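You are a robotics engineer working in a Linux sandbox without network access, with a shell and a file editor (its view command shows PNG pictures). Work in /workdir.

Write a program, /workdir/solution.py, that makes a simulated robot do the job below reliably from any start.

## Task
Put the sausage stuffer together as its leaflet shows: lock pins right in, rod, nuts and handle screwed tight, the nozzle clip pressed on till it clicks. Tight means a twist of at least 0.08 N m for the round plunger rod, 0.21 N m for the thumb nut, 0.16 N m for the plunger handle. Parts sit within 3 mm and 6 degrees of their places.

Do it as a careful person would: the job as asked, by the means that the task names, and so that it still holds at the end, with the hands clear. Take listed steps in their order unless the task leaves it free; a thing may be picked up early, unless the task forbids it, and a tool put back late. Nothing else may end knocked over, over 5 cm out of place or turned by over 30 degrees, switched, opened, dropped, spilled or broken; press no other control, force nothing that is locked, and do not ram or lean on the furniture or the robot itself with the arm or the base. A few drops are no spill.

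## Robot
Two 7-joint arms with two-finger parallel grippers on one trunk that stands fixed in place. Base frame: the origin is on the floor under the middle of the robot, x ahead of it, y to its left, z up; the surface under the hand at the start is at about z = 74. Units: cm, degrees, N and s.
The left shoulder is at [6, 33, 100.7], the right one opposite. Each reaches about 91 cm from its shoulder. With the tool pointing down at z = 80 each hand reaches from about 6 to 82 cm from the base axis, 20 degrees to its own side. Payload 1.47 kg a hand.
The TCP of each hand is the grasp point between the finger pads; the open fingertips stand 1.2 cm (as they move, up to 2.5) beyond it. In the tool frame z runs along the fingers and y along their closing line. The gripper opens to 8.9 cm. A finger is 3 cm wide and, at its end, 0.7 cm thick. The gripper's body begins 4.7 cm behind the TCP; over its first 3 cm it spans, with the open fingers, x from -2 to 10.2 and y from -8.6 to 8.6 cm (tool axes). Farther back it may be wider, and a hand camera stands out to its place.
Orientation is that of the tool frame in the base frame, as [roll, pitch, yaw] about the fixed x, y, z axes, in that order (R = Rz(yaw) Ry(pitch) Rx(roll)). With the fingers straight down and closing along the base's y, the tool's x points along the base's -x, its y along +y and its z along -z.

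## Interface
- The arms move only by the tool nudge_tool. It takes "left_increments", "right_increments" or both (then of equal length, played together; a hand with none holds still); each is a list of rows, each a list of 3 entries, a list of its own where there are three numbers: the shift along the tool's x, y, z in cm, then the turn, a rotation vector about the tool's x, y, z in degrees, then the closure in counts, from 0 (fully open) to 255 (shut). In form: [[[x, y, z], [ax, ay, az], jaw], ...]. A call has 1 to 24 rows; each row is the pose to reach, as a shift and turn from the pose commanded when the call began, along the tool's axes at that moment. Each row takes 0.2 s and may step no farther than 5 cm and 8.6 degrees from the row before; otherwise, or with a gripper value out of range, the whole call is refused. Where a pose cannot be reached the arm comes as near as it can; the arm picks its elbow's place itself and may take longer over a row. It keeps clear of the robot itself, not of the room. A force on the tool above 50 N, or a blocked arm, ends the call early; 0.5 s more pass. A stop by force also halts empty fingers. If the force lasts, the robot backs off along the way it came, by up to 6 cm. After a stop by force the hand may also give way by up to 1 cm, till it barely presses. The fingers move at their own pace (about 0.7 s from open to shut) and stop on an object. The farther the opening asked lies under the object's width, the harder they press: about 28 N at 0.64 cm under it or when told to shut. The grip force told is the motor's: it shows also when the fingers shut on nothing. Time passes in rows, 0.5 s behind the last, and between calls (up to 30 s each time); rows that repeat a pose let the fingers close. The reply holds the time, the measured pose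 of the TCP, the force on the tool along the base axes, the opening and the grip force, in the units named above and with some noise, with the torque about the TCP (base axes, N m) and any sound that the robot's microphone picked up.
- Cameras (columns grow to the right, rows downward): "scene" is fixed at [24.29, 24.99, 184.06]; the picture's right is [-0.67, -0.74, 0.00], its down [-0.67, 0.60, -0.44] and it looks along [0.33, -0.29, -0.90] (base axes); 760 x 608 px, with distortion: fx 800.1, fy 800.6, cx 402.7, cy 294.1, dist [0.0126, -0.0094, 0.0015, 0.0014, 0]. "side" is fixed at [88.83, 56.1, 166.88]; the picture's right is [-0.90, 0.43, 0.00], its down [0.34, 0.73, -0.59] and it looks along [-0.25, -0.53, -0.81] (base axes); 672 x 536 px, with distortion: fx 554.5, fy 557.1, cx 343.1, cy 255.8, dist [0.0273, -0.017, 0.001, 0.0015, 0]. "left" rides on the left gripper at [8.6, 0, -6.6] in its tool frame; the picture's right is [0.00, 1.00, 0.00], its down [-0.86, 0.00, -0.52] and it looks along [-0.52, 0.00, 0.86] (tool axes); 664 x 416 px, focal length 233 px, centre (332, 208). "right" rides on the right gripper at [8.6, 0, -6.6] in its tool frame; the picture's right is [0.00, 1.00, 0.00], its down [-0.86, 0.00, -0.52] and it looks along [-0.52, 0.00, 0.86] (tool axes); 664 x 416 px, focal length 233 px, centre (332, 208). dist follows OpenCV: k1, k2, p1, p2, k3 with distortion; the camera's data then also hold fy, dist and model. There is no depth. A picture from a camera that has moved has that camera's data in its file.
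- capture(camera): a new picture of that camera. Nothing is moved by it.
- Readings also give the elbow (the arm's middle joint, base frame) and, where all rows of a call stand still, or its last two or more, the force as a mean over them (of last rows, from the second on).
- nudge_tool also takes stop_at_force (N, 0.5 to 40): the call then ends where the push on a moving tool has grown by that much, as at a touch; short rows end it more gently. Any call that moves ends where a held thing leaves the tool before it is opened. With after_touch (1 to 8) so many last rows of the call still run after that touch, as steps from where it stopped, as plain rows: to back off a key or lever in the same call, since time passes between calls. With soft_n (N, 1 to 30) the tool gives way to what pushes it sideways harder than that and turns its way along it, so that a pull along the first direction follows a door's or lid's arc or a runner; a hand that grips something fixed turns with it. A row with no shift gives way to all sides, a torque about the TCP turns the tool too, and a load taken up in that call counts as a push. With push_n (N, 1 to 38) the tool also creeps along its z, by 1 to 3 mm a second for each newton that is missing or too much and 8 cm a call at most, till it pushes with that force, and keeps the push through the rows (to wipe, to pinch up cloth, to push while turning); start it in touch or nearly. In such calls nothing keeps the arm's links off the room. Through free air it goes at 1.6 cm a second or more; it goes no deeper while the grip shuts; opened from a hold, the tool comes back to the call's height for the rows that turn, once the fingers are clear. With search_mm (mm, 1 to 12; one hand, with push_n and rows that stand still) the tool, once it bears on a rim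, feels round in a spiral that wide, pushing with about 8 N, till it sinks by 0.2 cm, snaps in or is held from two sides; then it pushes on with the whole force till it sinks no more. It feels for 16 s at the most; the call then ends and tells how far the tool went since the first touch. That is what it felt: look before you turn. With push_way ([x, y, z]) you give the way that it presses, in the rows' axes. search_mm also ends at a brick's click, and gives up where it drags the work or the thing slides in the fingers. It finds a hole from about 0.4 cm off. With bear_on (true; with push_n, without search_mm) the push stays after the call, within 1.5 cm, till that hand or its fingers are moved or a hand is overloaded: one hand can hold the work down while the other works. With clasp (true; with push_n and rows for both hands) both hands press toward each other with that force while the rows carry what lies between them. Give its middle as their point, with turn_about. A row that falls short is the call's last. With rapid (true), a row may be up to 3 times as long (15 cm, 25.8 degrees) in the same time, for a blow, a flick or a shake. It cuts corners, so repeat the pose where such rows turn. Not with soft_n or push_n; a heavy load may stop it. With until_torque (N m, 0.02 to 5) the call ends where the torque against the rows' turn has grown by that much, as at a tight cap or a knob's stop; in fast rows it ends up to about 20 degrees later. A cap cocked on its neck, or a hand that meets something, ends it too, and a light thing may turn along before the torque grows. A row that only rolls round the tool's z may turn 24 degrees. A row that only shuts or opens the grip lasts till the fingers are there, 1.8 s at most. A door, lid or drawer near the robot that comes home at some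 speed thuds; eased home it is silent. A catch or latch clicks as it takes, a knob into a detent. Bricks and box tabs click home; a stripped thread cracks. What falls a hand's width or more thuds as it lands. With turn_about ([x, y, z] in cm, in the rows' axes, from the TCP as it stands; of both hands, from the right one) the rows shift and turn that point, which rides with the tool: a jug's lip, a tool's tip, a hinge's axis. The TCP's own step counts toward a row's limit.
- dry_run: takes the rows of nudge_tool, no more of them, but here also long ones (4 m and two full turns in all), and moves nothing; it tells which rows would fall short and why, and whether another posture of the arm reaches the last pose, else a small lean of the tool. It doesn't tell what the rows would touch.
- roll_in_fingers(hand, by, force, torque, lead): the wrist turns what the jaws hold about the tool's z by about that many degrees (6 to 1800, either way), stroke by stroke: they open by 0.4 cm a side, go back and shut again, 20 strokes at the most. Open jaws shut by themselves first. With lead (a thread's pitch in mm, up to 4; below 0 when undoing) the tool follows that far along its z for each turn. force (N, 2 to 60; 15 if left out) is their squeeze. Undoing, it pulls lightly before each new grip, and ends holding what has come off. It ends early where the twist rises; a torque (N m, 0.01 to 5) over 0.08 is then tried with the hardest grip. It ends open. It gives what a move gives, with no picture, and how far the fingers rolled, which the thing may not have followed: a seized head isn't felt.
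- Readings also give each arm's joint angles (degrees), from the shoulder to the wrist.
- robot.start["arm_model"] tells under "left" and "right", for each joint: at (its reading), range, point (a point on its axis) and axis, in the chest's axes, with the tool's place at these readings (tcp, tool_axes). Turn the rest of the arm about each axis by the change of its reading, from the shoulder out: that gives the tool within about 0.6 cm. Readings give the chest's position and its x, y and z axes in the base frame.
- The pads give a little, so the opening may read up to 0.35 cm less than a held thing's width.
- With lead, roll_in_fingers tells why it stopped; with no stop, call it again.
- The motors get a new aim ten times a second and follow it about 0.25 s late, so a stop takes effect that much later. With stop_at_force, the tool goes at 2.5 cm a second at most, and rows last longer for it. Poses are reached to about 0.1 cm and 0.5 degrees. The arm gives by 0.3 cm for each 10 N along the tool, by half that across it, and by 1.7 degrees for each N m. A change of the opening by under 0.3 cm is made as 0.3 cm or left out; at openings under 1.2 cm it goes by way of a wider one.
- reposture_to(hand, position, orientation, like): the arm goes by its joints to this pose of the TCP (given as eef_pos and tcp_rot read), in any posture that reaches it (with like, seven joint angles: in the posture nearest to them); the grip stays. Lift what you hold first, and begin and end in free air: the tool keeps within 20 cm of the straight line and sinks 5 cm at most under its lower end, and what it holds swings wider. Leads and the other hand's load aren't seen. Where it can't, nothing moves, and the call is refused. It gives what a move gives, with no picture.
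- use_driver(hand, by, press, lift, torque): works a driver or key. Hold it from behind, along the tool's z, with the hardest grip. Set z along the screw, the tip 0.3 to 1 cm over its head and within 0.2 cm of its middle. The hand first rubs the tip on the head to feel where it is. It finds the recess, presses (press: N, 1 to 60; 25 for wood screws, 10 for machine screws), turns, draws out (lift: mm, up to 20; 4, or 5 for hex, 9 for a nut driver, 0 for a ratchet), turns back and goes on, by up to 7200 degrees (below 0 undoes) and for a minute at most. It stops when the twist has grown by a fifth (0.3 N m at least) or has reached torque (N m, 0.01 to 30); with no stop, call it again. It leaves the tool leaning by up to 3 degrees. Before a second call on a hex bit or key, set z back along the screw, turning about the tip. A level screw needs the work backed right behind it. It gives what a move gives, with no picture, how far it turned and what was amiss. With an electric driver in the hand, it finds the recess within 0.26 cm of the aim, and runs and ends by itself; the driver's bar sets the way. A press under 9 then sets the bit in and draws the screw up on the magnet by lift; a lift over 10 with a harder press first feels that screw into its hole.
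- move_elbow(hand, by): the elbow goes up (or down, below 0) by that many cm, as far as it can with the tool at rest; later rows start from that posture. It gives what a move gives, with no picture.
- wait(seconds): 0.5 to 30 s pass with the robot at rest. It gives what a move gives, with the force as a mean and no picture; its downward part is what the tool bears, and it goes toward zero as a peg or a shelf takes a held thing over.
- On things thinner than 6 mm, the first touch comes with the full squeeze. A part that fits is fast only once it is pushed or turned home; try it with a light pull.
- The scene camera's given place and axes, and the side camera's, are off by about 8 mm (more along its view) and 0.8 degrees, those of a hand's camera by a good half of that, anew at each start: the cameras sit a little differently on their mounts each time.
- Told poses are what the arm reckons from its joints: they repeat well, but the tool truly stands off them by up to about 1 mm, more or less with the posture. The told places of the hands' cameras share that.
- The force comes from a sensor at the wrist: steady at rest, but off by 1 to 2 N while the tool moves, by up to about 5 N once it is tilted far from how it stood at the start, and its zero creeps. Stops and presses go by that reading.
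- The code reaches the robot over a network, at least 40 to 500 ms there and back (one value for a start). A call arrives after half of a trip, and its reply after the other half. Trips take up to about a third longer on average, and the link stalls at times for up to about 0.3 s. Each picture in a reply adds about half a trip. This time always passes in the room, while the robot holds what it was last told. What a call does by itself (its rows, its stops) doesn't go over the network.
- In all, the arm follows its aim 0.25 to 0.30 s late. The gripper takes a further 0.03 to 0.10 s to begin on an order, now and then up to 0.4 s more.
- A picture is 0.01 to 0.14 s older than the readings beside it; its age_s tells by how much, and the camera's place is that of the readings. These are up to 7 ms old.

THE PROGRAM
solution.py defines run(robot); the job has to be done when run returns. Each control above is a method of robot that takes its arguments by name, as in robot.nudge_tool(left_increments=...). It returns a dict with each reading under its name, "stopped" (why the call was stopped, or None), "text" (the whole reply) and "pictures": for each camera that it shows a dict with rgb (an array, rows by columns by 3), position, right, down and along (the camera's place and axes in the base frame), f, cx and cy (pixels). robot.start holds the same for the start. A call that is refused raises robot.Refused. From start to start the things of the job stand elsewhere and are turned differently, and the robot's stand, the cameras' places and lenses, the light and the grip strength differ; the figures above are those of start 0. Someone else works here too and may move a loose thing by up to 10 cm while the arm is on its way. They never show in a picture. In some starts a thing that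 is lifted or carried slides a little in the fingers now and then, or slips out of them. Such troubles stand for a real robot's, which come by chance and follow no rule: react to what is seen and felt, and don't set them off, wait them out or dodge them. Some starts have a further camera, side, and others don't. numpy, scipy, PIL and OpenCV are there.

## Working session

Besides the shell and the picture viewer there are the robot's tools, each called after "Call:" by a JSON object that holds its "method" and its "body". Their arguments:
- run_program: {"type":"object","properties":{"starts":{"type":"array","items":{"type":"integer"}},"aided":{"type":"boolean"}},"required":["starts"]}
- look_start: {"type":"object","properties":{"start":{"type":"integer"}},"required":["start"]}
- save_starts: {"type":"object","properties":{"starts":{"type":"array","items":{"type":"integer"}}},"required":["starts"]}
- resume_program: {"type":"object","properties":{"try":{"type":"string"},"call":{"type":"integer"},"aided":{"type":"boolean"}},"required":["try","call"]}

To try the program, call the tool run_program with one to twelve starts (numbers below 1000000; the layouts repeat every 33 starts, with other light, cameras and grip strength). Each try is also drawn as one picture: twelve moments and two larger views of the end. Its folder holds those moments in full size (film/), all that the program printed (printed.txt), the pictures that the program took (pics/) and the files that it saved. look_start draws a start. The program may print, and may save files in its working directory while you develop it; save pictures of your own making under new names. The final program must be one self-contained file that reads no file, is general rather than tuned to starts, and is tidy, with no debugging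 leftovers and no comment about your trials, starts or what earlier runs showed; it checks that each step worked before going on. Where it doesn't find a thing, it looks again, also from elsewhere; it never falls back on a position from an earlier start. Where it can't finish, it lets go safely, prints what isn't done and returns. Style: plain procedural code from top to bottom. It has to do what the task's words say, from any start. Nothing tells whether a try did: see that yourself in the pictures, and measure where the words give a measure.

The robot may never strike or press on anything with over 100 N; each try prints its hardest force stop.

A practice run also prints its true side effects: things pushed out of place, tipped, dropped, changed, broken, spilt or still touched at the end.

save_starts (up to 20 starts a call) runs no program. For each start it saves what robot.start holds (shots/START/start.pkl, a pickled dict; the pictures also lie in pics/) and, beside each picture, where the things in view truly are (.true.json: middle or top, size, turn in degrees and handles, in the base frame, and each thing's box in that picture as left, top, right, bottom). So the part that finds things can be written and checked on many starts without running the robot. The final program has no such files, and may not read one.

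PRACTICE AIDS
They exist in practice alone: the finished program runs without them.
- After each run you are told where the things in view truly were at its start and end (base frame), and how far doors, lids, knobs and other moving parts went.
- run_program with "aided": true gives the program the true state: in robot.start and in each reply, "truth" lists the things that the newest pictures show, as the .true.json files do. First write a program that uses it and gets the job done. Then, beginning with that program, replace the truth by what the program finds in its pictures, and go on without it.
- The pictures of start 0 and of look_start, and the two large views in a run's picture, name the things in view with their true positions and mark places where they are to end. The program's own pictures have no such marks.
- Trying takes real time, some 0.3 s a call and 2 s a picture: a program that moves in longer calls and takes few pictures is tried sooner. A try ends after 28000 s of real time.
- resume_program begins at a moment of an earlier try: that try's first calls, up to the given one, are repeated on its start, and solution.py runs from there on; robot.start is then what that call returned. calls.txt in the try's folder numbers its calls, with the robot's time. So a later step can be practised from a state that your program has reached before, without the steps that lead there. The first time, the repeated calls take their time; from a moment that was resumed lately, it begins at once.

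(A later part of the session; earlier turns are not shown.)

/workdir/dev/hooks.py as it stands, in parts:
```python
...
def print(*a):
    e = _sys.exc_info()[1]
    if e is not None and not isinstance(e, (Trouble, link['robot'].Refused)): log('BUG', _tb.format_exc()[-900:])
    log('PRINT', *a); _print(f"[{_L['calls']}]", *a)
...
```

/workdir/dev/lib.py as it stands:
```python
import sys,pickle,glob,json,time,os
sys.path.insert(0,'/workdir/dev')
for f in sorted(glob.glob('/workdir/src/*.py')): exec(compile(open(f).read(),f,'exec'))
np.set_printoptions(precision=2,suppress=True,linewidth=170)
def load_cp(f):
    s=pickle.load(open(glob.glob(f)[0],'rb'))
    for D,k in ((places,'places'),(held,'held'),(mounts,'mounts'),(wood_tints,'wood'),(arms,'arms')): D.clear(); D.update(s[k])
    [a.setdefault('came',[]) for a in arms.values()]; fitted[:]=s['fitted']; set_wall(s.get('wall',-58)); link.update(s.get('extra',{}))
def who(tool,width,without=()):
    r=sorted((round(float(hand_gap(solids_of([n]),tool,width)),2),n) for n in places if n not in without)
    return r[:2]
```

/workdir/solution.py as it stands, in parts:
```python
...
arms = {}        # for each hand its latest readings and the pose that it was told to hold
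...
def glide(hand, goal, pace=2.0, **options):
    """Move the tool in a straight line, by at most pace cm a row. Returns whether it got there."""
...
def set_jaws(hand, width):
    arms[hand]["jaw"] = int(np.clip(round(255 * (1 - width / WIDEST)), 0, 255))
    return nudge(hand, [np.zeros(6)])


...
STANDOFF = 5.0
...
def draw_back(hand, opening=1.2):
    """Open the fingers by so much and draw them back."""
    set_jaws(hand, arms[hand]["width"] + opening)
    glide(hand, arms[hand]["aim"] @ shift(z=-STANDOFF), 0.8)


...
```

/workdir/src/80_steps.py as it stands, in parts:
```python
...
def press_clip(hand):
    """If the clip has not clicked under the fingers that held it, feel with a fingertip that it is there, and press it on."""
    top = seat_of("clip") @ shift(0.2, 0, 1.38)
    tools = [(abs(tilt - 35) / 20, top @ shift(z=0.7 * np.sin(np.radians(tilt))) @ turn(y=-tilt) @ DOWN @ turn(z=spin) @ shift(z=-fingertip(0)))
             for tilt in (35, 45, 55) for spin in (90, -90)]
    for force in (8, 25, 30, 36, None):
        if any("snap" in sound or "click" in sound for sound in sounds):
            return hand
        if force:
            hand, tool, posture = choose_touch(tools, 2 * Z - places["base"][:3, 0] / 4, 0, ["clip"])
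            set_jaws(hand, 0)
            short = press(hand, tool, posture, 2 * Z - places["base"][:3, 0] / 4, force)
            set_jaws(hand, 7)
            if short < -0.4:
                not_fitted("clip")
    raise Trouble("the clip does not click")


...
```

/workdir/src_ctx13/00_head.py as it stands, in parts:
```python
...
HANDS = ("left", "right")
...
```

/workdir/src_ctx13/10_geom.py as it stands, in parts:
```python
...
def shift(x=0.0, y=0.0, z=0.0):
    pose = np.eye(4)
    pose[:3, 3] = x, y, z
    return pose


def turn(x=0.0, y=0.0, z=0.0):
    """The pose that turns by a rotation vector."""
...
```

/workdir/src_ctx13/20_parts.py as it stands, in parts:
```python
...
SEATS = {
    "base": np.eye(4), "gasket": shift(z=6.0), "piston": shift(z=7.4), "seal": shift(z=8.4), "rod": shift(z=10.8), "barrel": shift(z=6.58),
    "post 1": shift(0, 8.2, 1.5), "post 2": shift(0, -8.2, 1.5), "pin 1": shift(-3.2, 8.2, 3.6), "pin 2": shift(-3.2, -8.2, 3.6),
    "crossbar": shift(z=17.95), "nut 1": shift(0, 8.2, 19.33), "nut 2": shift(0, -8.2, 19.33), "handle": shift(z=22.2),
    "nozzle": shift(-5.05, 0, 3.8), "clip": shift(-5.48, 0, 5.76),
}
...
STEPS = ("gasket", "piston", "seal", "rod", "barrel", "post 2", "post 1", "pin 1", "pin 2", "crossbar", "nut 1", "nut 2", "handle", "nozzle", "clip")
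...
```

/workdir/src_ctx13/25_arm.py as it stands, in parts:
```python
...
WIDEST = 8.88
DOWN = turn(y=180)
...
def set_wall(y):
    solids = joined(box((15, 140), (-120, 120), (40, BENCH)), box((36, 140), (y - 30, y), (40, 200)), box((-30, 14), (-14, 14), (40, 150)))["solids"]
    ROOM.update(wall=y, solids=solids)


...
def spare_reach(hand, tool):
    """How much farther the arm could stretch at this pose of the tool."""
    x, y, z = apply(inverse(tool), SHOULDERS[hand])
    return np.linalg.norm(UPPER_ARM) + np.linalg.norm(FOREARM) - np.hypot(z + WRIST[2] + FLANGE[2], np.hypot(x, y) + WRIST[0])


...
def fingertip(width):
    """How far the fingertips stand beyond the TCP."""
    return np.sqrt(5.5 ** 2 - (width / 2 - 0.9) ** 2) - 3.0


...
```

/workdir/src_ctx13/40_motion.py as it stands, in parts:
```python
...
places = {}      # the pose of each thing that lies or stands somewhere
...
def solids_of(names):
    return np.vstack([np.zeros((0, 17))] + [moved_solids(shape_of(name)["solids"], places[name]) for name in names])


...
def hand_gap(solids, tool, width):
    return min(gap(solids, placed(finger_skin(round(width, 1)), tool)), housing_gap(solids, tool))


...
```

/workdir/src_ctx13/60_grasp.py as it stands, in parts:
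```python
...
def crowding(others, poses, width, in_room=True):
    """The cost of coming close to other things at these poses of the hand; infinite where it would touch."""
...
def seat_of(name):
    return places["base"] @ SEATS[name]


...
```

```bash
cd /workdir && cat > dev/t4.py <<'E'
exec(open('/workdir/dev/lib.py').read())
set_wall(-49); places['base']=shift(57.1,7.2,74)@turn(z=-2)
for n in STEPS: places[n]=places['base']@SEATS[n]
top = seat_of("clip") @ shift(0.2, 0, 1.38); S=solids_of(places); back=2*Z-places['base'][:3,0]/4
for tilt in (35,45,55):
  for spin in (90,-90):
    tool=top @ shift(z=0.7 * np.sin(np.radians(tilt))) @ turn(y=-tilt) @ DOWN @ turn(z=spin) @ shift(z=-fingertip(0))
    up=shift(*back+1.5*Z)@tool
    print(tilt,spin,'crowd',round(crowding(solids_of(n for n in places if n!='clip'),[shift(*s*back)@tool for s in (0,.5,1)],0),1),'shut',[round(hand_gap(S,up@shift(z=-b),0),1) for b in (0,3,6,9)],'7cm',[round(hand_gap(S,up@shift(z=-b),7),1) for b in (0,5,7,9)],'wide',[round(hand_gap(S,up@shift(z=-b),WIDEST),1) for b in (5,7,9)],'spare',[round(spare_reach(h,up@shift(z=-8)),1) for h in HANDS])
E
python3 dev/t4.py
```

```text
35 90 crowd inf shut [np.float64(0.6), np.float64(2.3), np.float64(4.0), np.float64(4.0)] 7cm [np.float64(-0.1), np.float64(1.7), np.float64(3.7), np.float64(4.0)] wide [np.float64(2.4), np.float64(4.0), np.float64(4.0)] spare [np.float64(34.5), np.float64(22.4)]
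35 -90 crowd inf shut [np.float64(0.6), np.float64(2.3), np.float64(4.0), np.float64(4.0)] 7cm [np.float64(-0.1), np.float64(1.7), np.float64(3.7), np.float64(4.0)] wide [np.float64(2.4), np.float64(4.0), np.float64(4.0)] spare [np.float64(34.5), np.float64(22.4)]
45 90 crowd 1.1 shut [np.float64(0.7), np.float64(2.8), np.float64(4.0), np.float64(4.0)] 7cm [np.float64(-0.1), np.float64(2.6), np.float64(4.0), np.float64(4.0)] wide [np.float64(3.2), np.float64(4.0), np.float64(4.0)] spare [np.float64(38.5), np.float64(25.3)]
45 -90 crowd 1.1 shut [np.float64(0.7), np.float64(2.8), np.float64(4.0), np.float64(4.0)] 7cm [np.float64(-0.1), np.float64(2.6), np.float64(4.0), np.float64(4.0)] wide [np.float64(3.2), np.float64(4.0), np.float64(4.0)] spare [np.float64(38.5), np.float64(25.3)]
55 90 crowd 0.8 shut [np.float64(0.8), np.float64(3.2), np.float64(4.0), np.float64(4.0)] 7cm [np.float64(-0.1), np.float64(3.6), np.float64(4.0), np.float64(4.0)] wide [np.float64(4.0), np.float64(4.0), np.float64(4.0)] spare [np.float64(41.5), np.float64(27.3)]
55 -90 crowd 0.8 shut [np.float64(0.8), np.float64(3.2), np.float64(4.0), np.float64(4.0)] 7cm [np.float64(-0.1), np.float64(3.6), np.float64(4.0), np.float64(4.0)] wide [np.float64(4.0), np.float64(4.0), np.float64(4.0)] spare [np.float64(41.5), np.float64(27.3)]
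```

```bash
cd /workdir && python3 - <<'E'
f='src/80_steps.py'; s=open(f).read(); a='''            set_jaws(hand, 7)
            if short < -0.4:'''; assert s.count(a)==1
open(f,'w').write(s.replace(a,'''            glide(hand, arms[hand]["aim"] @ shift(z=-STANDOFF), 0.8)
'''+a))
E
python3 dev/build.py final && cp solution.py final_050.py && diff final_046.py solution.py; python3 -c "import runpy; m=runpy.run_path('solution.py'); print(m['run'])"
```

```text
2449 lines
1526c1526
<     """Poses in which a part may be, and how freely to fit them: stuck in its socket, as in the kit, lying otherwise, on something, propped up."""
---
>     """Poses in which a part may be, and how freely to fit them: in the rack, its socket or the kit, lying, on something, propped up."""
1529a1530,1531
>     if kind in LONG and "rack" in places:
>         yield [places["rack"] @ stand for stand in IN_RACK.values()], LYING
1709a1712,1717
> def between_pads(name, grip, width):
>     """Whether the fingers could hold a part that lies so."""
>     pads = itertools.product(np.linspace(-1.4, 1.4, 5), (-width / 2, width / 2), fingertip(width) - np.linspace(0, 3.6, 7))
>     return distances(moved_solids(shape_of(name)["solids"], grip), list(pads)).min() < 0.4
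> 
> 
1718c1726
<         if better > share + (0.13 if across > 0.3 else 0.25):
---
>         if better > share + (0.13 if across > 0.3 else 0.25) and between_pads(name, far, view["width"]):
2139c2147
<     """If the clip has not clicked under the fingers that held it, press it on with a fingertip."""
---
>     """If the clip has not clicked under the fingers that held it, feel with a fingertip that it is there, and press it on."""
2143c2151
<     for force in (25, 30, 36, None):
---
>     for force in (8, 25, 30, 36, None):
2149c2157,2158
<             press(hand, tool, posture, 2 * Z - places["base"][:3, 0] / 4, force)
---
>             short = press(hand, tool, posture, 2 * Z - places["base"][:3, 0] / 4, force)
>             glide(hand, arms[hand]["aim"] @ shift(z=-STANDOFF), 0.8)
2150a2160,2161
>             if short < -0.4:
>                 not_fitted("clip")
<function run at 0x7f38feb69120>
```

Call:
{"method": "run_program", "body": {"starts": [112,113,124,125,126,127,128,129,130,131,132,133], "aided": false}}

```text
start 112: the program ran to its end; ended at 1440 s after 768 calls; force stops 0; side effects: none; picture: runs/050_start112/film.png
truly, at the start (base frame, cm): stuffer base middle [66.4, 8.1, 77.7], turned -92.0 degrees; yellow gasket middle [50.3, -8.2, 75.5], turned -116.0 degrees; white piston middle [80.8, -23.1, 76.3], turned 165.0 degrees; blue seal middle [45.3, -18.6, 75.6], turned -116.0 degrees; steel barrel middle [73.2, -10.5, 79.0], turned -98.0 degrees; square post middle [72.8, 34.3, 84.3], turned -99.0 degrees; lock pin middle [49.4, 14.2, 74.8], turned -99.0 degrees; square post middle [71.3, 24.4, 84.3], turned -99.0 degrees; lock pin middle [50.0, 9.9, 74.8], turned -92.0 degrees; red crossbar middle [64.1,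 -27.6, 74.7], turned 98.0 degrees; white nozzle middle [62.0, 43.4, 76.8], turned -87.0 degrees; thumb nut middle [49.9, 2.5, 74.9], turned 174.0 degrees; thumb nut middle [44.9, 1.5, 74.9], turned 106.0 degrees; round plunger rod middle [72.0, 29.4, 81.1], turned -99.0 degrees; plunger handle middle [60.1, 26.3, 75.1], turned -90.0 degrees; nozzle clip middle [40.5, 16.2, 74.7], turned -41.0 degrees
truly, at the end (base frame, cm): stuffer base middle [62.8, 1.3, 77.7], turned -86.0 degrees; yellow gasket middle [62.8, 1.3, 80.3], turned 173.0 degrees; white piston middle [63.0, 1.3, 83.7], turned 32.0 degrees; blue seal middle [63.0, 1.3, 82.8], turned -7.0 degrees; steel barrel middle [62.9, 1.3, 85.6], turned 22.0 degrees; square post middle [62.3, 9.5, 85.0], turned 91.0 degrees; lock pin middle [61.4, 9.4, 77.6], turned -89.0 degrees; square post middle [63.4, -6.9, 85.0], turned -89.0 degrees; lock pin middle [62.5, -6.9, 77.6], turned -83.0 degrees; red crossbar middle [62.9, 1.4, 92.7], turned -86.0 degrees; white nozzle middle [53.2, 0.7, 77.6], turned -87.0 degrees; thumb nut middle [62.3, 9.5, 94.3], turned 44.0 degrees; thumb nut middle [63.4, -6.9, 94.3], turned 20.0 degrees; round plunger rod middle [63.0, 1.3, 91.2], turned 153.0 degrees; plunger handle middle [63.0, 1.3, 97.9], turned 94.0 degrees; nozzle clip middle [57.3, 0.9, 79.8], turned 94.0 degrees
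Trouble: the barrel slipped out of the fingers.
Trouble: the nozzle did not go in.
The sausage stuffer is put together.

start 113: the program ran to its end; ended at 1344 s after 744 calls; force stops 0; side effects: none; picture: runs/050_start113/film.png
truly, at the start (base frame, cm): stuffer base middle [71.5, 9.4, 77.7], turned -85.0 degrees; yellow gasket middle [54.3, -12.0, 75.5], turned -100.0 degrees; white piston middle [73.7, -32.3, 76.3], turned -6.0 degrees; blue seal middle [52.2, -23.3, 75.6], turned -100.0 degrees; steel barrel middle [77.7, -15.2, 79.0], turned -68.0 degrees; square post middle [78.5, 35.5, 84.3], turned -90.0 degrees; lock pin middle [58.2, 16.5, 74.8], turned -56.0 degrees; square post middle [78.5, 25.5, 84.3], turned -90.0 degrees; lock pin middle [58.7, 9.1, 74.8], turned -73.0 degrees; red crossbar middle [67.6, -16.2, 74.7], turned -88.0 degrees; white nozzle middle [60.7, 45.0, 76.8], turned -64.0 degrees; thumb nut middle [44.5, 5.5, 74.9], turned -41.0 degrees; thumb nut middle [54.9, -0.4, 74.9], turned -121.0 degrees; round plunger rod middle [78.5, 30.5, 81.1], turned -90.0 degrees; plunger handle middle [69.3, 30.0, 75.1], turned -132.0 degrees; nozzle clip middle [60.9, 36.5, 74.7], turned 72.0 degrees
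truly, at the end (base frame, cm): stuffer base middle [57.1, 7.2, 77.7], turned -92.0 degrees; yellow gasket middle [57.1, 7.2, 80.3], turned -162.0 degrees; white piston middle [57.2, 7.4, 83.7], turned 172.0 degrees; blue seal middle [57.1, 7.3, 82.8], turned -99.0 degrees; steel barrel middle [57.2, 7.2, 85.6], turned 34.0 degrees; square post middle [57.4, 15.4, 85.0], turned -95.0 degrees; lock pin middle [56.6, 15.4, 77.6], turned -95.0 degrees; square post middle [56.7, -1.0, 85.0], turned -95.0 degrees; lock pin middle [55.9, -0.9, 77.6], turned -90.0 degrees; red crossbar middle [57.2, 7.3, 92.7], turned -92.0 degrees; white nozzle middle [47.4, 7.5, 77.6], turned -92.0 degrees; thumb nut middle [57.4, 15.4, 94.3], turned 5.0 degrees; thumb nut middle [56.7, -1.0, 94.3], turned -91.0 degrees; round plunger rod middle [57.2, 7.4, 91.2], turned -2.0 degrees; plunger handle middle [57.2, 7.4, 97.9], turned 87.0 degrees; nozzle clip middle [51.5, 7.4, 79.8], turned 88.0 degrees
The sausage stuffer is put together.

start 124: the program ran to its end; ended at 1342 s after 756 calls; force stops 0; side effects: none; picture: runs/050_start124/film.png
truly, at the start (base frame, cm): stuffer base middle [66.7, 8.4, 77.7], turned -91.0 degrees; yellow gasket middle [52.3, -14.1, 75.5], turned -95.0 degrees; white piston middle [76.5, -29.2, 76.3], turned -177.0 degrees; blue seal middle [51.3, -25.6, 75.6], turned -95.0 degrees; steel barrel middle [72.3, -15.3, 79.0], turned -90.0 degrees; square post middle [73.5, 35.5, 84.3], turned -90.0 degrees; lock pin middle [63.4, 25.9, 74.8], turned -80.0 degrees; square post middle [73.5, 25.5, 84.3], turned -90.0 degrees; lock pin middle [51.1, 11.1, 74.8], turned -100.0 degrees; red crossbar middle [63.2, -16.9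, 74.7], turned -91.0 degrees; white nozzle middle [50.7, 41.4, 76.8], turned -61.0 degrees; thumb nut middle [49.6, 4.9, 74.9], turned -142.0 degrees; thumb nut middle [52.3, -4.7, 74.9], turned -77.0 degrees; round plunger rod middle [73.5, 30.5, 81.1], turned -90.0 degrees; plunger handle middle [56.6, 32.0, 75.1], turned -165.0 degrees; nozzle clip middle [49.3, 17.2, 74.7], turned 20.0 degrees
truly, at the end (base frame, cm): stuffer base middle [57.2, 6.9, 77.7], turned -87.0 degrees; yellow gasket middle [57.1, 6.9, 80.3], turned -152.0 degrees; white piston middle [57.3, 6.8, 83.7], turned -1.0 degrees; blue seal middle [57.3, 6.9, 82.8], turned 145.0 degrees; steel barrel middle [57.3, 6.9, 85.6], turned 6.0 degrees; square post middle [56.7, 15.1, 85.0], turned 91.0 degrees; lock pin middle [55.8, 15.0, 77.6], turned -84.0 degrees; square post middle [57.7, -1.3, 85.0], turned -89.0 degrees; lock pin middle [56.8, -1.3, 77.6], turned -89.0 degrees; red crossbar middle [57.2, 6.9, 92.7], turned -86.0 degrees; white nozzle middle [47.5, 6.4, 77.6], turned -85.0 degrees; thumb nut middle [56.7, 15.1, 94.3], turned 29.0 degrees; thumb nut middle [57.7, -1.3, 94.3], turned 96.0 degrees; round plunger rod middle [57.3, 6.8, 91.2], turned -90.0 degrees; plunger handle middle [57.3, 6.8, 97.9], turned -87.0 degrees; nozzle clip middle [51.6, 6.6, 79.8], turned 94.0 degrees
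Trouble: the seal slipped out of the fingers.
The sausage stuffer is put together.

start 125: the program ran to its end; ended at 1280 s after 786 calls; force stops 0; side effects: none; picture: runs/050_start125/film.png
truly, at the start (base frame, cm): stuffer base middle [65.0, 6.7, 77.7], turned -88.0 degrees; yellow gasket middle [56.2, -11.4, 75.5], turned -90.0 degrees; white piston middle [80.9, -24.8, 76.3], turned -106.0 degrees; blue seal middle [56.2, -22.9, 75.6], turned -90.0 degrees; steel barrel middle [68.9, -13.2, 79.0], turned -104.0 degrees; square post middle [71.4, 38.8, 84.3], turned -85.0 degrees; lock pin middle [65.9, 21.3, 74.8], turned -108.0 degrees; square post middle [72.4, 28.8, 84.3], turned -85.0 degrees; lock pin middle [51.0, -0.5, 74.8], turned -84.0 degrees; red crossbar middle [61.3, -33.3, 74.7], turned 168.0 degrees; white nozzle middle [59.8, 40.6, 76.8], turned -71.0 degrees; thumb nut middle [45.3, 4.1, 74.9], turned 158.0 degrees; thumb nut middle [38.0, -6.8, 74.9], turned -72.0 degrees; round plunger rod middle [71.9, 33.8, 81.1], turned -85.0 degrees; plunger handle middle [52.4, 24.3, 75.1], turned -41.0 degrees; nozzle clip middle [34.8, 16.0, 74.7], turned 109.0 degrees
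truly, at the end (base frame, cm): stuffer base middle [56.6, 7.4, 77.7], turned -90.0 degrees; yellow gasket middle [56.6, 7.4, 80.3], turned 31.0 degrees; white piston middle [56.5, 7.5, 83.7], turned -143.0 degrees; blue seal middle [56.6, 7.4, 82.8], turned 24.0 degrees; steel barrel middle [56.7, 7.4, 85.6], turned 1.0 degrees; square post middle [56.6, 15.6, 85.0], turned 88.0 degrees; lock pin middle [55.8, -0.8, 77.6], turned -87.0 degrees; square post middle [56.7, -0.8, 85.0], turned 88.0 degrees; lock pin middle [55.7, 15.7, 77.6], turned -91.0 degrees; red crossbar middle [56.7, 7.4, 92.7], turned -89.0 degrees; white nozzle middle [47.0, 7.3, 77.6], turned -89.0 degrees; thumb nut middle [56.6, 15.6, 94.3], turned -153.0 degrees; thumb nut middle [56.7, -0.8, 94.3], turned -101.0 degrees; round plunger rod middle [56.5, 7.5, 91.2], turned -22.0 degrees; plunger handle middle [56.5, 7.5, 97.9], turned -90.0 degrees; nozzle clip middle [51.1, 7.4, 79.8], turned 91.0 degrees
The sausage stuffer is put together.

start 126: the program ran to its end; ended at 1648 s after 848 calls; force stops 0; side effects: none; picture: runs/050_start126/film.png
truly, at the start (base frame, cm): stuffer base middle [66.4, 9.0, 77.7], turned -98.0 degrees; yellow gasket middle [55.1, -14.0, 75.5], turned -88.0 degrees; white piston middle [92.9, -21.3, 76.3], turned 151.0 degrees; blue seal middle [55.6, -25.5, 75.6], turned -88.0 degrees; steel barrel middle [73.1, -11.1, 79.0], turned -97.0 degrees; square post middle [73.3, 37.8, 84.3], turned -89.0 degrees; lock pin middle [51.8, 14.0, 74.8], turned -85.0 degrees; square post middle [73.5, 27.8, 84.3], turned -89.0 degrees; lock pin middle [51.8, 6.1, 74.8], turned -102.0 degrees; red crossbar middle [64.1, -14.5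, 74.7], turned -84.0 degrees; white nozzle middle [66.0, 46.5, 76.8], turned -79.0 degrees; thumb nut middle [45.6, 8.7, 74.9], turned 49.0 degrees; thumb nut middle [42.5, -10.9, 74.9], turned 164.0 degrees; round plunger rod middle [73.4, 32.8, 81.1], turned -89.0 degrees; plunger handle middle [55.3, 31.4, 75.1], turned 76.0 degrees; nozzle clip middle [47.9, 20.8, 74.7], turned -148.0 degrees
truly, at the end (base frame, cm): stuffer base middle [57.1, 5.8, 77.7], turned -91.0 degrees; yellow gasket middle [57.1, 5.9, 80.3], turned -144.0 degrees; white piston middle [57.0, 5.9, 83.7], turned 20.0 degrees; blue seal middle [57.0, 5.9, 82.8], turned 9.0 degrees; steel barrel middle [57.1, 5.8, 85.6], turned 124.0 degrees; square post middle [57.2, 14.0, 85.0], turned 87.0 degrees; lock pin middle [56.4, 14.1, 77.6], turned -93.0 degrees; square post middle [57.0, -2.4, 85.0], turned -93.0 degrees; lock pin middle [56.1, -2.4, 77.6], turned -90.0 degrees; red crossbar middle [57.1, 5.8, 92.7], turned -90.0 degrees; white nozzle middle [47.4, 5.9, 77.6], turned -89.0 degrees; thumb nut middle [57.2, 14.1, 94.3], turned -57.0 degrees; thumb nut middle [57.0, -2.4, 94.3], turned -6.0 degrees; round plunger rod middle [57.0, 5.9, 91.2], turned 95.0 degrees; plunger handle middle [57.0, 5.9, 97.9], turned -91.0 degrees; nozzle clip middle [51.5, 5.9, 79.8], turned 90.0 degrees
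Trouble: the barrel slipped out of the fingers.
Trouble: the post 2 did not go in.
Trouble: the post 1 slipped out of the fingers.
Trouble: the post 1 did not go in.
The sausage stuffer is put together.

start 127: the program ran to its end; ended at 1340 s after 749 calls; force stops 0; side effects: none; picture: runs/050_start127/film.png
truly, at the start (base frame, cm): stuffer base middle [65.3, 8.2, 77.7], turned -88.0 degrees; yellow gasket middle [53.7, -11.0, 75.5], turned -90.0 degrees; white piston middle [84.7, -32.3, 76.3], turned 56.0 degrees; blue seal middle [53.7, -22.5, 75.6], turned -90.0 degrees; steel barrel middle [70.6, -12.4, 79.0], turned -85.0 degrees; square post middle [73.2, 37.3, 84.3], turned -96.0 degrees; lock pin middle [53.9, 4.6, 74.8], turned -61.0 degrees; square post middle [72.3, 27.4, 84.3], turned -96.0 degrees; lock pin middle [50.7, 14.1, 74.8], turned -57.0 degrees; red crossbar middle [61.9, -24.7, 74.7], turned 91.0 degrees; white nozzle middle [59.0, 41.8, 76.8], turned -72.0 degrees; thumb nut middle [54.2, -0.9, 74.9], turned -15.0 degrees; thumb nut middle [44.0, 3.9, 74.9], turned -61.0 degrees; round plunger rod middle [72.8, 32.3, 81.1], turned -96.0 degrees; plunger handle middle [60.8, 27.6, 75.1], turned -117.0 degrees; nozzle clip middle [49.5, 27.5, 74.7], turned -111.0 degrees
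truly, at the end (base frame, cm): stuffer base middle [56.8, 7.7, 77.7], turned -89.0 degrees; yellow gasket middle [56.8, 7.8, 80.3], turned -149.0 degrees; white piston middle [56.9, 7.7, 83.7], turned -61.0 degrees; blue seal middle [56.9, 7.8, 82.8], turned 48.0 degrees; steel barrel middle [56.8, 7.7, 85.6], turned 96.0 degrees; square post middle [56.7, 15.9, 85.0], turned 88.0 degrees; lock pin middle [56.0, -0.4, 77.6], turned -91.0 degrees; square post middle [56.9, -0.5, 85.0], turned -92.0 degrees; lock pin middle [55.8, 15.9, 77.6], turned -90.0 degrees; red crossbar middle [56.8, 7.7, 92.7], turned -89.0 degrees; white nozzle middle [47.1, 7.6, 77.6], turned -89.0 degrees; thumb nut middle [56.9, -0.5, 94.3], turned -70.0 degrees; thumb nut middle [56.6, 15.9, 94.3], turned -40.0 degrees; round plunger rod middle [56.9, 7.7, 91.2], turned -27.0 degrees; plunger handle middle [56.9, 7.7, 97.9], turned 91.0 degrees; nozzle clip middle [51.2, 7.6, 79.8], turned 91.0 degrees
Trouble: the barrel has moved.
The sausage stuffer is put together.

start 128: the program ran to its end; ended at 1172 s after 696 calls; force stops 0; side effects: none; picture: runs/050_start128/film.png
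truly, at the start (base frame, cm): stuffer base middle [67.9, 7.2, 77.7], turned -88.0 degrees; yellow gasket middle [54.2, -11.8, 75.5], turned -88.0 degrees; white piston middle [70.6, -28.2, 76.3], turned -121.0 degrees; blue seal middle [54.6, -23.3, 75.6], turned -88.0 degrees; steel barrel middle [68.9, -16.4, 79.0], turned -86.0 degrees; square post middle [73.8, 32.8, 84.3], turned -102.0 degrees; lock pin middle [48.0, 15.9, 74.8], turned -100.0 degrees; square post middle [71.7, 23.0, 84.3], turned -102.0 degrees; lock pin middle [49.3, 7.3, 74.8], turned -89.0 degrees; red crossbar middle [50.2, -34.2, 74.7], turned 16.0 degrees; white nozzle middle [57.1, 39.4, 76.8], turned -120.0 degrees; thumb nut middle [47.1, 2.4, 74.9], turned -26.0 degrees; thumb nut middle [45.3, -15.7, 74.9], turned -40.0 degrees; round plunger rod middle [72.7, 27.9, 81.1], turned -102.0 degrees; plunger handle middle [57.3, 25.7, 75.1], turned -68.0 degrees; nozzle clip middle [36.0, 17.0, 74.7], turned 109.0 degrees
truly, at the end (base frame, cm): stuffer base middle [56.6, 7.3, 77.7], turned -88.0 degrees; yellow gasket middle [56.7, 7.3, 80.3], turned 50.0 degrees; white piston middle [56.8, 7.4, 83.7], turned -106.0 degrees; blue seal middle [56.7, 7.4, 82.8], turned 36.0 degrees; steel barrel middle [56.6, 7.3, 85.6], turned -164.0 degrees; square post middle [56.3, 15.5, 85.0], turned 89.0 degrees; lock pin middle [55.5, 15.4, 77.6], turned -91.0 degrees; square post middle [56.8, -0.9, 85.0], turned -92.0 degrees; lock pin middle [56.0, -0.9, 77.6], turned -90.0 degrees; red crossbar middle [56.7, 7.4, 92.7], turned -88.0 degrees; white nozzle middle [46.9, 7.1, 77.6], turned -88.0 degrees; thumb nut middle [56.3, 15.5, 94.3], turned -97.0 degrees; thumb nut middle [56.8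, -0.9, 94.3], turned -44.0 degrees; round plunger rod middle [56.8, 7.4, 91.2], turned -102.0 degrees; plunger handle middle [56.8, 7.4, 97.9], turned -88.0 degrees; nozzle clip middle [51.0, 7.1, 79.8], turned 92.0 degrees
The sausage stuffer is put together.

start 129: the program ran to its end; ended at 1649 s after 831 calls; force stops 0; side effects: none; picture: runs/050_start129/film.png
truly, at the start (base frame, cm): stuffer base middle [67.4, 9.9, 77.7], turned -96.0 degrees; yellow gasket middle [50.1, -13.3, 75.5], turned -84.0 degrees; white piston middle [77.9, -35.2, 76.3], turned 20.0 degrees; blue seal middle [51.2, -24.7, 75.6], turned -84.0 degrees; steel barrel middle [72.6, -18.1, 79.0], turned 109.0 degrees; square post middle [72.8, 39.8, 84.3], turned -87.0 degrees; lock pin middle [48.5, 17.4, 74.8], turned -98.0 degrees; square post middle [73.4, 29.8, 84.3], turned -87.0 degrees; lock pin middle [48.3, 8.9, 74.8], turned -82.0 degrees; red crossbar middle [62.8, -15.2, 74.7], turned -96.0 degrees; white nozzle middle [59.2, 38.1, 76.8], turned -68.0 degrees; thumb nut middle [56.1, 5.1, 74.9], turned 0.0 degrees; thumb nut middle [44.9, -4.4, 74.9], turned 4.0 degrees; round plunger rod middle [73.1, 34.8, 81.1], turned -87.0 degrees; plunger handle middle [60.4, 26.4, 75.1], turned -162.0 degrees; nozzle clip middle [50.0, 31.1, 74.7], turned 79.0 degrees
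truly, at the end (base frame, cm): stuffer base middle [61.0, 2.9, 77.7], turned -97.0 degrees; yellow gasket middle [61.0, 2.9, 80.3], turned -135.0 degrees; white piston middle [61.0, 2.9, 83.7], turned 34.0 degrees; blue seal middle [61.0, 2.9, 82.8], turned -8.0 degrees; steel barrel middle [61.1, 2.9, 85.6], turned -166.0 degrees; square post middle [61.9, 11.1, 85.0], turned 81.0 degrees; lock pin middle [61.1, 11.1, 77.6], turned -100.0 degrees; square post middle [60.0, -5.2, 85.0], turned 80.0 degrees; lock pin middle [59.2, -5.1, 77.6], turned -94.0 degrees; red crossbar middle [61.0, 2.9, 92.7], turned 84.0 degrees; white nozzle middle [51.4, 4.0, 77.6], turned -98.0 degrees; thumb nut middle [61.9, 11.1, 94.3], turned -155.0 degrees; thumb nut middle [60.0, -5.2, 94.3], turned -100.0 degrees; round plunger rod middle [61.0, 2.9, 91.2], turned 104.0 degrees; plunger handle middle [61.0, 2.9, 97.9], turned 83.0 degrees; nozzle clip middle [55.5, 3.6, 79.8], turned 84.0 degrees
Trouble: the post 2 slipped out of the fingers.
Trouble: the handle has moved.
The sausage stuffer is put together.

start 130: the program ran to its end; ended at 1374 s after 727 calls; force stops 0; side effects: none; picture: runs/050_start130/film.png
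truly, at the start (base frame, cm): stuffer base middle [65.8, 7.6, 77.7], turned -89.0 degrees; yellow gasket middle [52.9, -12.9, 75.5], turned -91.0 degrees; white piston middle [70.6, -24.0, 76.3], turned -2.0 degrees; blue seal middle [52.6, -24.4, 75.6], turned -91.0 degrees; steel barrel middle [72.8, -12.6, 79.0], turned -100.0 degrees; square post middle [73.1, 36.0, 84.3], turned -99.0 degrees; lock pin middle [46.5, 9.6, 74.8], turned -95.0 degrees; square post middle [71.6, 26.1, 84.3], turned -99.0 degrees; lock pin middle [54.1, -3.5, 74.8], turned -59.0 degrees; red crossbar middle [61.9, -18.5, 74.7], turned -88.0 degrees; white nozzle middle [58.6, 36.3, 76.8], turned -94.0 degrees; thumb nut middle [55.1, 11.2, 74.9], turned 118.0 degrees; thumb nut middle [45.8, -3.3, 74.9], turned -58.0 degrees; round plunger rod middle [72.4, 31.0, 81.1], turned -99.0 degrees; plunger handle middle [58.5, 23.7, 75.1], turned -11.0 degrees; nozzle clip middle [49.5, 30.4, 74.7], turned -6.0 degrees
truly, at the end (base frame, cm): stuffer base middle [58.8, 6.1, 77.7], turned -95.0 degrees; yellow gasket middle [58.8, 6.2, 80.3], turned -142.0 degrees; white piston middle [58.9, 6.0, 83.7], turned 35.0 degrees; blue seal middle [58.9, 6.1, 82.8], turned -21.0 degrees; steel barrel middle [58.8, 6.1, 85.6], turned 148.0 degrees; square post middle [59.5, 14.3, 85.0], turned 82.0 degrees; lock pin middle [58.7, 14.4, 77.6], turned -97.0 degrees; square post middle [58.0, -2.0, 85.0], turned -99.0 degrees; lock pin middle [57.2, -2.0, 77.6], turned -94.0 degrees; red crossbar middle [58.9, 6.1, 92.7], turned -95.0 degrees; white nozzle middle [49.1, 7.1, 77.6], turned -94.0 degrees; thumb nut middle [59.5, 14.3, 94.3], turned 173.0 degrees; thumb nut middle [58.0, -2.0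, 94.3], turned 15.0 degrees; round plunger rod middle [58.9, 6.0, 91.2], turned 53.0 degrees; plunger handle middle [58.9, 6.0, 97.9], turned -95.0 degrees; nozzle clip middle [53.2, 6.6, 79.8], turned 84.0 degrees
The sausage stuffer is put together.

start 131: the program ran to its end; ended at 1355 s after 710 calls; force stops 0; side effects: none; picture: runs/050_start131/film.png
truly, at the start (base frame, cm): stuffer base middle [66.7, 2.3, 77.7], turned -89.0 degrees; yellow gasket middle [53.8, -18.6, 75.5], turned -104.0 degrees; white piston middle [78.9, -36.4, 76.3], turned 171.0 degrees; blue seal middle [51.0, -29.8, 75.6], turned -104.0 degrees; steel barrel middle [71.6, -20.3, 79.0], turned -89.0 degrees; square post middle [74.4, 28.2, 84.3], turned -88.0 degrees; lock pin middle [54.8, 10.0, 74.8], turned -94.0 degrees; square post middle [74.7, 18.2, 84.3], turned -88.0 degrees; lock pin middle [57.2, 16.8, 74.8], turned -95.0 degrees; red crossbar middle [63.7, -25.1, 74.7], turned -92.0 degrees; white nozzle middle [61.4, 35.2, 76.8], turned -111.0 degrees; thumb nut middle [51.3, -3.1, 74.9], turned -97.0 degrees; thumb nut middle [44.3, -3.7, 74.9], turned 68.0 degrees; round plunger rod middle [74.6, 23.2, 81.1], turned -88.0 degrees; plunger handle middle [60.4, 24.6, 75.1], turned -116.0 degrees; nozzle clip middle [43.2, 10.7, 74.7], turned 99.0 degrees
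truly, at the end (base frame, cm): stuffer base middle [59.0, 1.6, 77.7], turned -89.0 degrees; yellow gasket middle [59.1, 1.6, 80.3], turned -148.0 degrees; white piston middle [59.0, 1.4, 83.7], turned 132.0 degrees; blue seal middle [59.0, 1.5, 82.8], turned 145.0 degrees; steel barrel middle [59.0, 1.5, 85.6], turned -74.0 degrees; square post middle [58.9, 9.8, 85.0], turned -92.0 degrees; lock pin middle [58.3, -6.6, 77.6], turned -88.0 degrees; square post middle [59.1, -6.6, 85.0], turned -92.0 degrees; lock pin middle [58.1, 9.7, 77.6], turned -93.0 degrees; red crossbar middle [59.0, 1.6, 92.7], turned 91.0 degrees; white nozzle middle [49.4, 1.5, 77.6], turned -89.0 degrees; thumb nut middle [58.9, 9.8, 94.3], turned 114.0 degrees; thumb nut middle [59.1, -6.6, 94.3], turned -120.0 degrees; round plunger rod middle [59.0, 1.4, 91.2], turned 66.0 degrees; plunger handle middle [59.0, 1.4, 97.9], turned 91.0 degrees; nozzle clip middle [53.5, 1.5, 79.8], turned 90.0 degrees
The sausage stuffer is put together.

start 132: the program ran to its end; ended at 1304 s after 695 calls; force stops 0; side effects: none; picture: runs/050_start132/film.png
truly, at the start (base frame, cm): stuffer base middle [73.5, 1.8, 77.7], turned -81.0 degrees; yellow gasket middle [58.2, -20.7, 75.5], turned -91.0 degrees; white piston middle [83.3, -35.8, 76.3], turned 152.0 degrees; blue seal middle [58.0, -32.2, 75.6], turned -91.0 degrees; steel barrel middle [72.4, -17.9, 79.0], turned -99.0 degrees; square post middle [73.9, 29.5, 84.3], turned -99.0 degrees; lock pin middle [58.4, 16.4, 74.8], turned -97.0 degrees; square post middle [72.4, 19.6, 84.3], turned -99.0 degrees; lock pin middle [54.8, 7.5, 74.8], turned -111.0 degrees; red crossbar middle [45.2, -16.4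, 74.7], turned -64.0 degrees; white nozzle middle [72.5, 37.6, 76.8], turned -99.0 degrees; thumb nut middle [43.9, 7.3, 74.9], turned -24.0 degrees; thumb nut middle [56.5, -2.4, 74.9], turned 45.0 degrees; round plunger rod middle [73.1, 24.5, 81.1], turned -99.0 degrees; plunger handle middle [65.2, 28.1, 75.1], turned 88.0 degrees; nozzle clip middle [55.1, 28.6, 74.7], turned -105.0 degrees
truly, at the end (base frame, cm): stuffer base middle [60.0, 0.4, 77.7], turned -89.0 degrees; yellow gasket middle [59.9, 0.4, 80.3], turned 28.0 degrees; white piston middle [59.9, 0.5, 83.7], turned 5.0 degrees; blue seal middle [59.9, 0.4, 82.8], turned 95.0 degrees; steel barrel middle [59.9, 0.4, 85.6], turned -84.0 degrees; square post middle [59.9, 8.6, 85.0], turned 88.0 degrees; lock pin middle [59.0, 8.5, 77.6], turned -93.0 degrees; square post middle [60.0, -7.8, 85.0], turned 88.0 degrees; lock pin middle [59.2, -7.8, 77.6], turned -87.0 degrees; red crossbar middle [60.0, 0.4, 92.7], turned -89.0 degrees; white nozzle middle [50.3, 0.2, 77.6], turned -89.0 degrees; thumb nut middle [59.9, 8.5, 94.3], turned 39.0 degrees; thumb nut middle [60.0, -7.8, 94.3], turned -99.0 degrees; round plunger rod middle [59.9, 0.5, 91.2], turned -72.0 degrees; plunger handle middle [59.9, 0.5, 97.9], turned 91.0 degrees; nozzle clip middle [54.4, 0.3, 79.8], turned 91.0 degrees
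The sausage stuffer is put together.

start 133: the program ran to its end; ended at 1358 s after 708 calls; force stops 0; side effects: none; picture: runs/050_start133/film.png
truly, at the start (base frame, cm): stuffer base middle [65.7, 8.1, 77.7], turned -98.0 degrees; yellow gasket middle [47.2, -8.2, 75.5], turned -98.0 degrees; white piston middle [78.3, -31.0, 76.3], turned 47.0 degrees; blue seal middle [45.5, -19.6, 75.6], turned -98.0 degrees; steel barrel middle [73.6, -11.2, 79.0], turned -89.0 degrees; square post middle [72.8, 38.3, 84.3], turned -97.0 degrees; lock pin middle [52.4, 19.1, 74.8], turned -106.0 degrees; square post middle [71.5, 28.4, 84.3], turned -97.0 degrees; lock pin middle [53.5, 12.0, 74.8], turned -98.0 degrees; red crossbar middle [63.1, -21.5, 74.7], turned 97.0 degrees; white nozzle middle [47.8, 37.0, 76.8], turned -88.0 degrees; thumb nut middle [52.8, 5.5, 74.9], turned -83.0 degrees; thumb nut middle [40.1, 11.0, 74.9], turned 73.0 degrees; round plunger rod middle [72.2, 33.4, 81.1], turned -97.0 degrees; plunger handle middle [60.9, 24.8, 75.1], turned 4.0 degrees; nozzle clip middle [44.9, 18.3, 74.7], turned -43.0 degrees
truly, at the end (base frame, cm): stuffer base middle [60.0, 3.5, 77.7], turned -89.0 degrees; yellow gasket middle [59.9, 3.5, 80.3], turned 170.0 degrees; white piston middle [60.0, 3.6, 83.7], turned 42.0 degrees; blue seal middle [60.0, 3.6, 82.8], turned 25.0 degrees; steel barrel middle [60.0, 3.6, 85.6], turned -11.0 degrees; square post middle [59.8, 11.7, 85.0], turned 89.0 degrees; lock pin middle [59.0, 11.7, 77.6], turned -92.0 degrees; square post middle [60.1, -4.6, 85.1], turned -90.0 degrees; lock pin middle [59.2, -4.6, 77.6], turned -86.0 degrees; red crossbar middle [60.1, 3.5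, 92.7], turned -89.0 degrees; white nozzle middle [50.3, 3.4, 77.6], turned -89.0 degrees; thumb nut middle [60.1, -4.6, 94.3], turned 74.0 degrees; thumb nut middle [59.8, 11.7, 94.3], turned 167.0 degrees; round plunger rod middle [60.0, 3.6, 91.2], turned 66.0 degrees; plunger handle middle [60.0, 3.6, 97.9], turned 91.0 degrees; nozzle clip middle [54.4, 3.4, 79.8], turned 91.0 degrees
Trouble: the nut 1 has moved.
The sausage stuffer is put together.
```

```bash
cd /workdir && cmp solution.py final_050.py && cmp solution.py runs/050_start133/solution.py && echo SAME && python3 - <<'E'
import numpy as np
# order: base gasket piston seal barrel post pin post pin crossbar nozzle nut nut rod handle clip
D={112:"62.8 1.3 77.7 -86;62.8 1.3 80.3 0;63 1.3 83.7 0;63 1.3 82.8 0;62.9 1.3 85.6 0;62.3 9.5 85 91;61.4 9.4 77.6 -89;63.4 -6.9 85 -89;62.5 -6.9 77.6 -83;62.9 1.4 92.7 -86;53.2 .7 77.6 -87;62.3 9.5 94.3 0;63.4 -6.9 94.3 0;63 1.3 91.2 0;63 1.3 97.9 94;57.3 .9 79.8 94",
113:"57.1 7.2 77.7 -92;57.1 7.2 80.3 0;57.2 7.4 83.7 0;57.1 7.3 82.8 0;57.2 7.2 85.6 0;57.4 15.4 85 -95;56.6 15.4 77.6 -95;56.7 -1 85 -95;55.9 -.9 77.6 -90;57.2 7.3 92.7 -92;47.4 7.5 77.6 -92;57.4 15.4 94.3 0;56.7 -1 94.3 0;57.2 7.4 91.2 0;57.2 7.4 97.9 87;51.5 7.4 79.8 88",
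124:"57.2 6.9 77.7 -87;57.1 6.9 80.3 0;57.3 6.8 83.7 0;57.3 6.9 82.8 0;57.3 6.9 85.6 0;56.7 15.1 85 91;55.8 15 77.6 -84;57.7 -1.3 85 -89;56.8 -1.3 77.6 -89;57.2 6.9 92.7 -86;47.5 6.4 77.6 -85;56.7 15.1 94.3 0;57.7 -1.3 94.3 0;57.3 6.8 91.2 0;57.3 6.8 97.9 -87;51.6 6.6 79.8 94",
125:"56.6 7.4 77.7 -90;56.6 7.4 80.3 0;56.5 7.5 83.7 0;56.6 7.4 82.8 0;56.7 7.4 85.6 0;56.6 15.6 85 88;55.8 -.8 77.6 -87;56.7 -.8 85 88;55.7 15.7 77.6 -91;56.7 7.4 92.7 -89;47 7.3 77.6 -89;56.6 15.6 94.3 0;56.7 -.8 94.3 0;56.5 7.5 91.2 0;56.5 7.5 97.9 -90;51.1 7.4 79.8 91",
126:"57.1 5.8 77.7 -91;57.1 5.9 80.3 0;57 5.9 83.7 0;57 5.9 82.8 0;57.1 5.8 85.6 0;57.2 14 85 87;56.4 14.1 77.6 -93;57 -2.4 85 -93;56.1 -2.4 77.6 -90;57.1 5.8 92.7 -90;47.4 5.9 77.6 -89;57.2 14.1 94.3 0;57 -2.4 94.3 0;57 5.9 91.2 0;57 5.9 97.9 -91;51.5 5.9 79.8 90",
127:"56.8 7.7 77.7 -89;56.8 7.8 80.3 0;56.9 7.7 83.7 0;56.9 7.8 82.8 0;56.8 7.7 85.6 0;56.7 15.9 85 88;56 -.4 77.6 -91;56.9 -.5 85 -92;55.8 15.9 77.6 -90;56.8 7.7 92.7 -89;47.1 7.6 77.6 -89;56.9 -.5 94.3 0;56.6 15.9 94.3 0;56.9 7.7 91.2 0;56.9 7.7 97.9 91;51.2 7.6 79.8 91",
128:"56.6 7.3 77.7 -88;56.7 7.3 80.3 0;56.8 7.4 83.7 0;56.7 7.4 82.8 0;56.6 7.3 85.6 0;56.3 15.5 85 89;55.5 15.4 77.6 -91;56.8 -.9 85 -92;56 -.9 77.6 -90;56.7 7.4 92.7 -88;46.9 7.1 77.6 -88;56.3 15.5 94.3 0;56.8 -.9 94.3 0;56.8 7.4 91.2 0;56.8 7.4 97.9 -88;51 7.1 79.8 92",
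129:"61 2.9 77.7 -97;61 2.9 80.3 0;61 2.9 83.7 0;61 2.9 82.8 0;61.1 2.9 85.6 0;61.9 11.1 85 81;61.1 11.1 77.6 -100;60 -5.2 85 80;59.2 -5.1 77.6 -94;61 2.9 92.7 84;51.4 4 77.6 -98;61.9 11.1 94.3 0;60 -5.2 94.3 0;61 2.9 91.2 0;61 2.9 97.9 83;55.5 3.6 79.8 84",
130:"58.8 6.1 77.7 -95;58.8 6.2 80.3 0;58.9 6 83.7 0;58.9 6.1 82.8 0;58.8 6.1 85.6 0;59.5 14.3 85 82;58.7 14.4 77.6 -97;58 -2 85 -99;57.2 -2 77.6 -94;58.9 6.1 92.7 -95;49.1 7.1 77.6 -94;59.5 14.3 94.3 0;58 -2 94.3 0;58.9 6 91.2 0;58.9 6 97.9 -95;53.2 6.6 79.8 84",
131:"59 1.6 77.7 -89;59.1 1.6 80.3 0;59 1.4 83.7 0;59 1.5 82.8 0;59 1.5 85.6 0;58.9 9.8 85 -92;58.3 -6.6 77.6 -88;59.1 -6.6 85 -92;58.1 9.7 77.6 -93;59 1.6 92.7 91;49.4 1.5 77.6 -89;58.9 9.8 94.3 0;59.1 -6.6 94.3 0;59 1.4 91.2 0;59 1.4 97.9 91;53.5 1.5 79.8 90",
132:"60 .4 77.7 -89;59.9 .4 80.3 0;59.9 .5 83.7 0;59.9 .4 82.8 0;59.9 .4 85.6 0;59.9 8.6 85 88;59 8.5 77.6 -93;60 -7.8 85 88;59.2 -7.8 77.6 -87;60 .4 92.7 -89;50.3 .2 77.6 -89;59.9 8.5 94.3 0;60 -7.8 94.3 0;59.9 .5 91.2 0;59.9 .5 97.9 91;54.4 .3 79.8 91",
133:"60 3.5 77.7 -89;59.9 3.5 80.3 0;60 3.6 83.7 0;60 3.6 82.8 0;60 3.6 85.6 0;59.8 11.7 85 89;59 11.7 77.6 -92;60.1 -4.6 85.1 -90;59.2 -4.6 77.6 -86;60.1 3.5 92.7 -89;50.3 3.4 77.6 -89;60.1 -4.6 94.3 0;59.8 11.7 94.3 0;60 3.6 91.2 0;60 3.6 97.9 91;54.4 3.4 79.8 91"}
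N="gasket piston seal barrel post pin post pin crossbar nozzle nut nut rod handle clip".split()
S=dict(gasket=(0,0,80.29),piston=(0,0,83.7),seal=(0,0,82.79),barrel=(0,0,85.58),post=(0,8.2,85.02),pin=(-.7,8.2,77.6),crossbar=(0,0,92.64),nozzle=(-9.66,0,77.8),nut=(0,8.2,94.22),rod=(0,0,91.15),handle=(0,0,97.8),clip=(-5.48,0,79.76))
for s,t in D.items():
    R=np.array([[float(v) for v in r.split()] for r in t.split(';')]); b=R[0]; a=np.radians(b[3]+90); e=[];an=[]
    for n,r in zip(N,R[1:]):
        d=r[:2]-b[:2]; l=np.array([d[0]*np.cos(a)+d[1]*np.sin(a),abs(-d[0]*np.sin(a)+d[1]*np.cos(a)),r[2]])
        e.append((round(10*float(np.linalg.norm(l-S[n])),1),n))
        if r[3]: an.append((abs((r[3]-b[3]+90)%180-90),n))
    print(s,max(e),(float(max(an)[0]),max(an)[1]))
E
```

```text
SAME
112 (2.2, 'nozzle') (3.0, 'post')
113 (2.4, 'handle') (3.0, 'post')
124 (2.8, 'pin') (3.0, 'pin')
125 (2.3, 'nozzle') (3.0, 'pin')
126 (2.2, 'nozzle') (2.0, 'post')
127 (2.7, 'pin') (3.0, 'post')
128 (2.5, 'nozzle') (4.0, 'post')
129 (2.1, 'pin') (3.0, 'post')
130 (2.7, 'nozzle') (4.0, 'post')
131 (2.2, 'nozzle') (4.0, 'pin')
132 (2.4, 'pin') (4.0, 'pin')
133 (2.7, 'pin') (3.0, 'pin')
```

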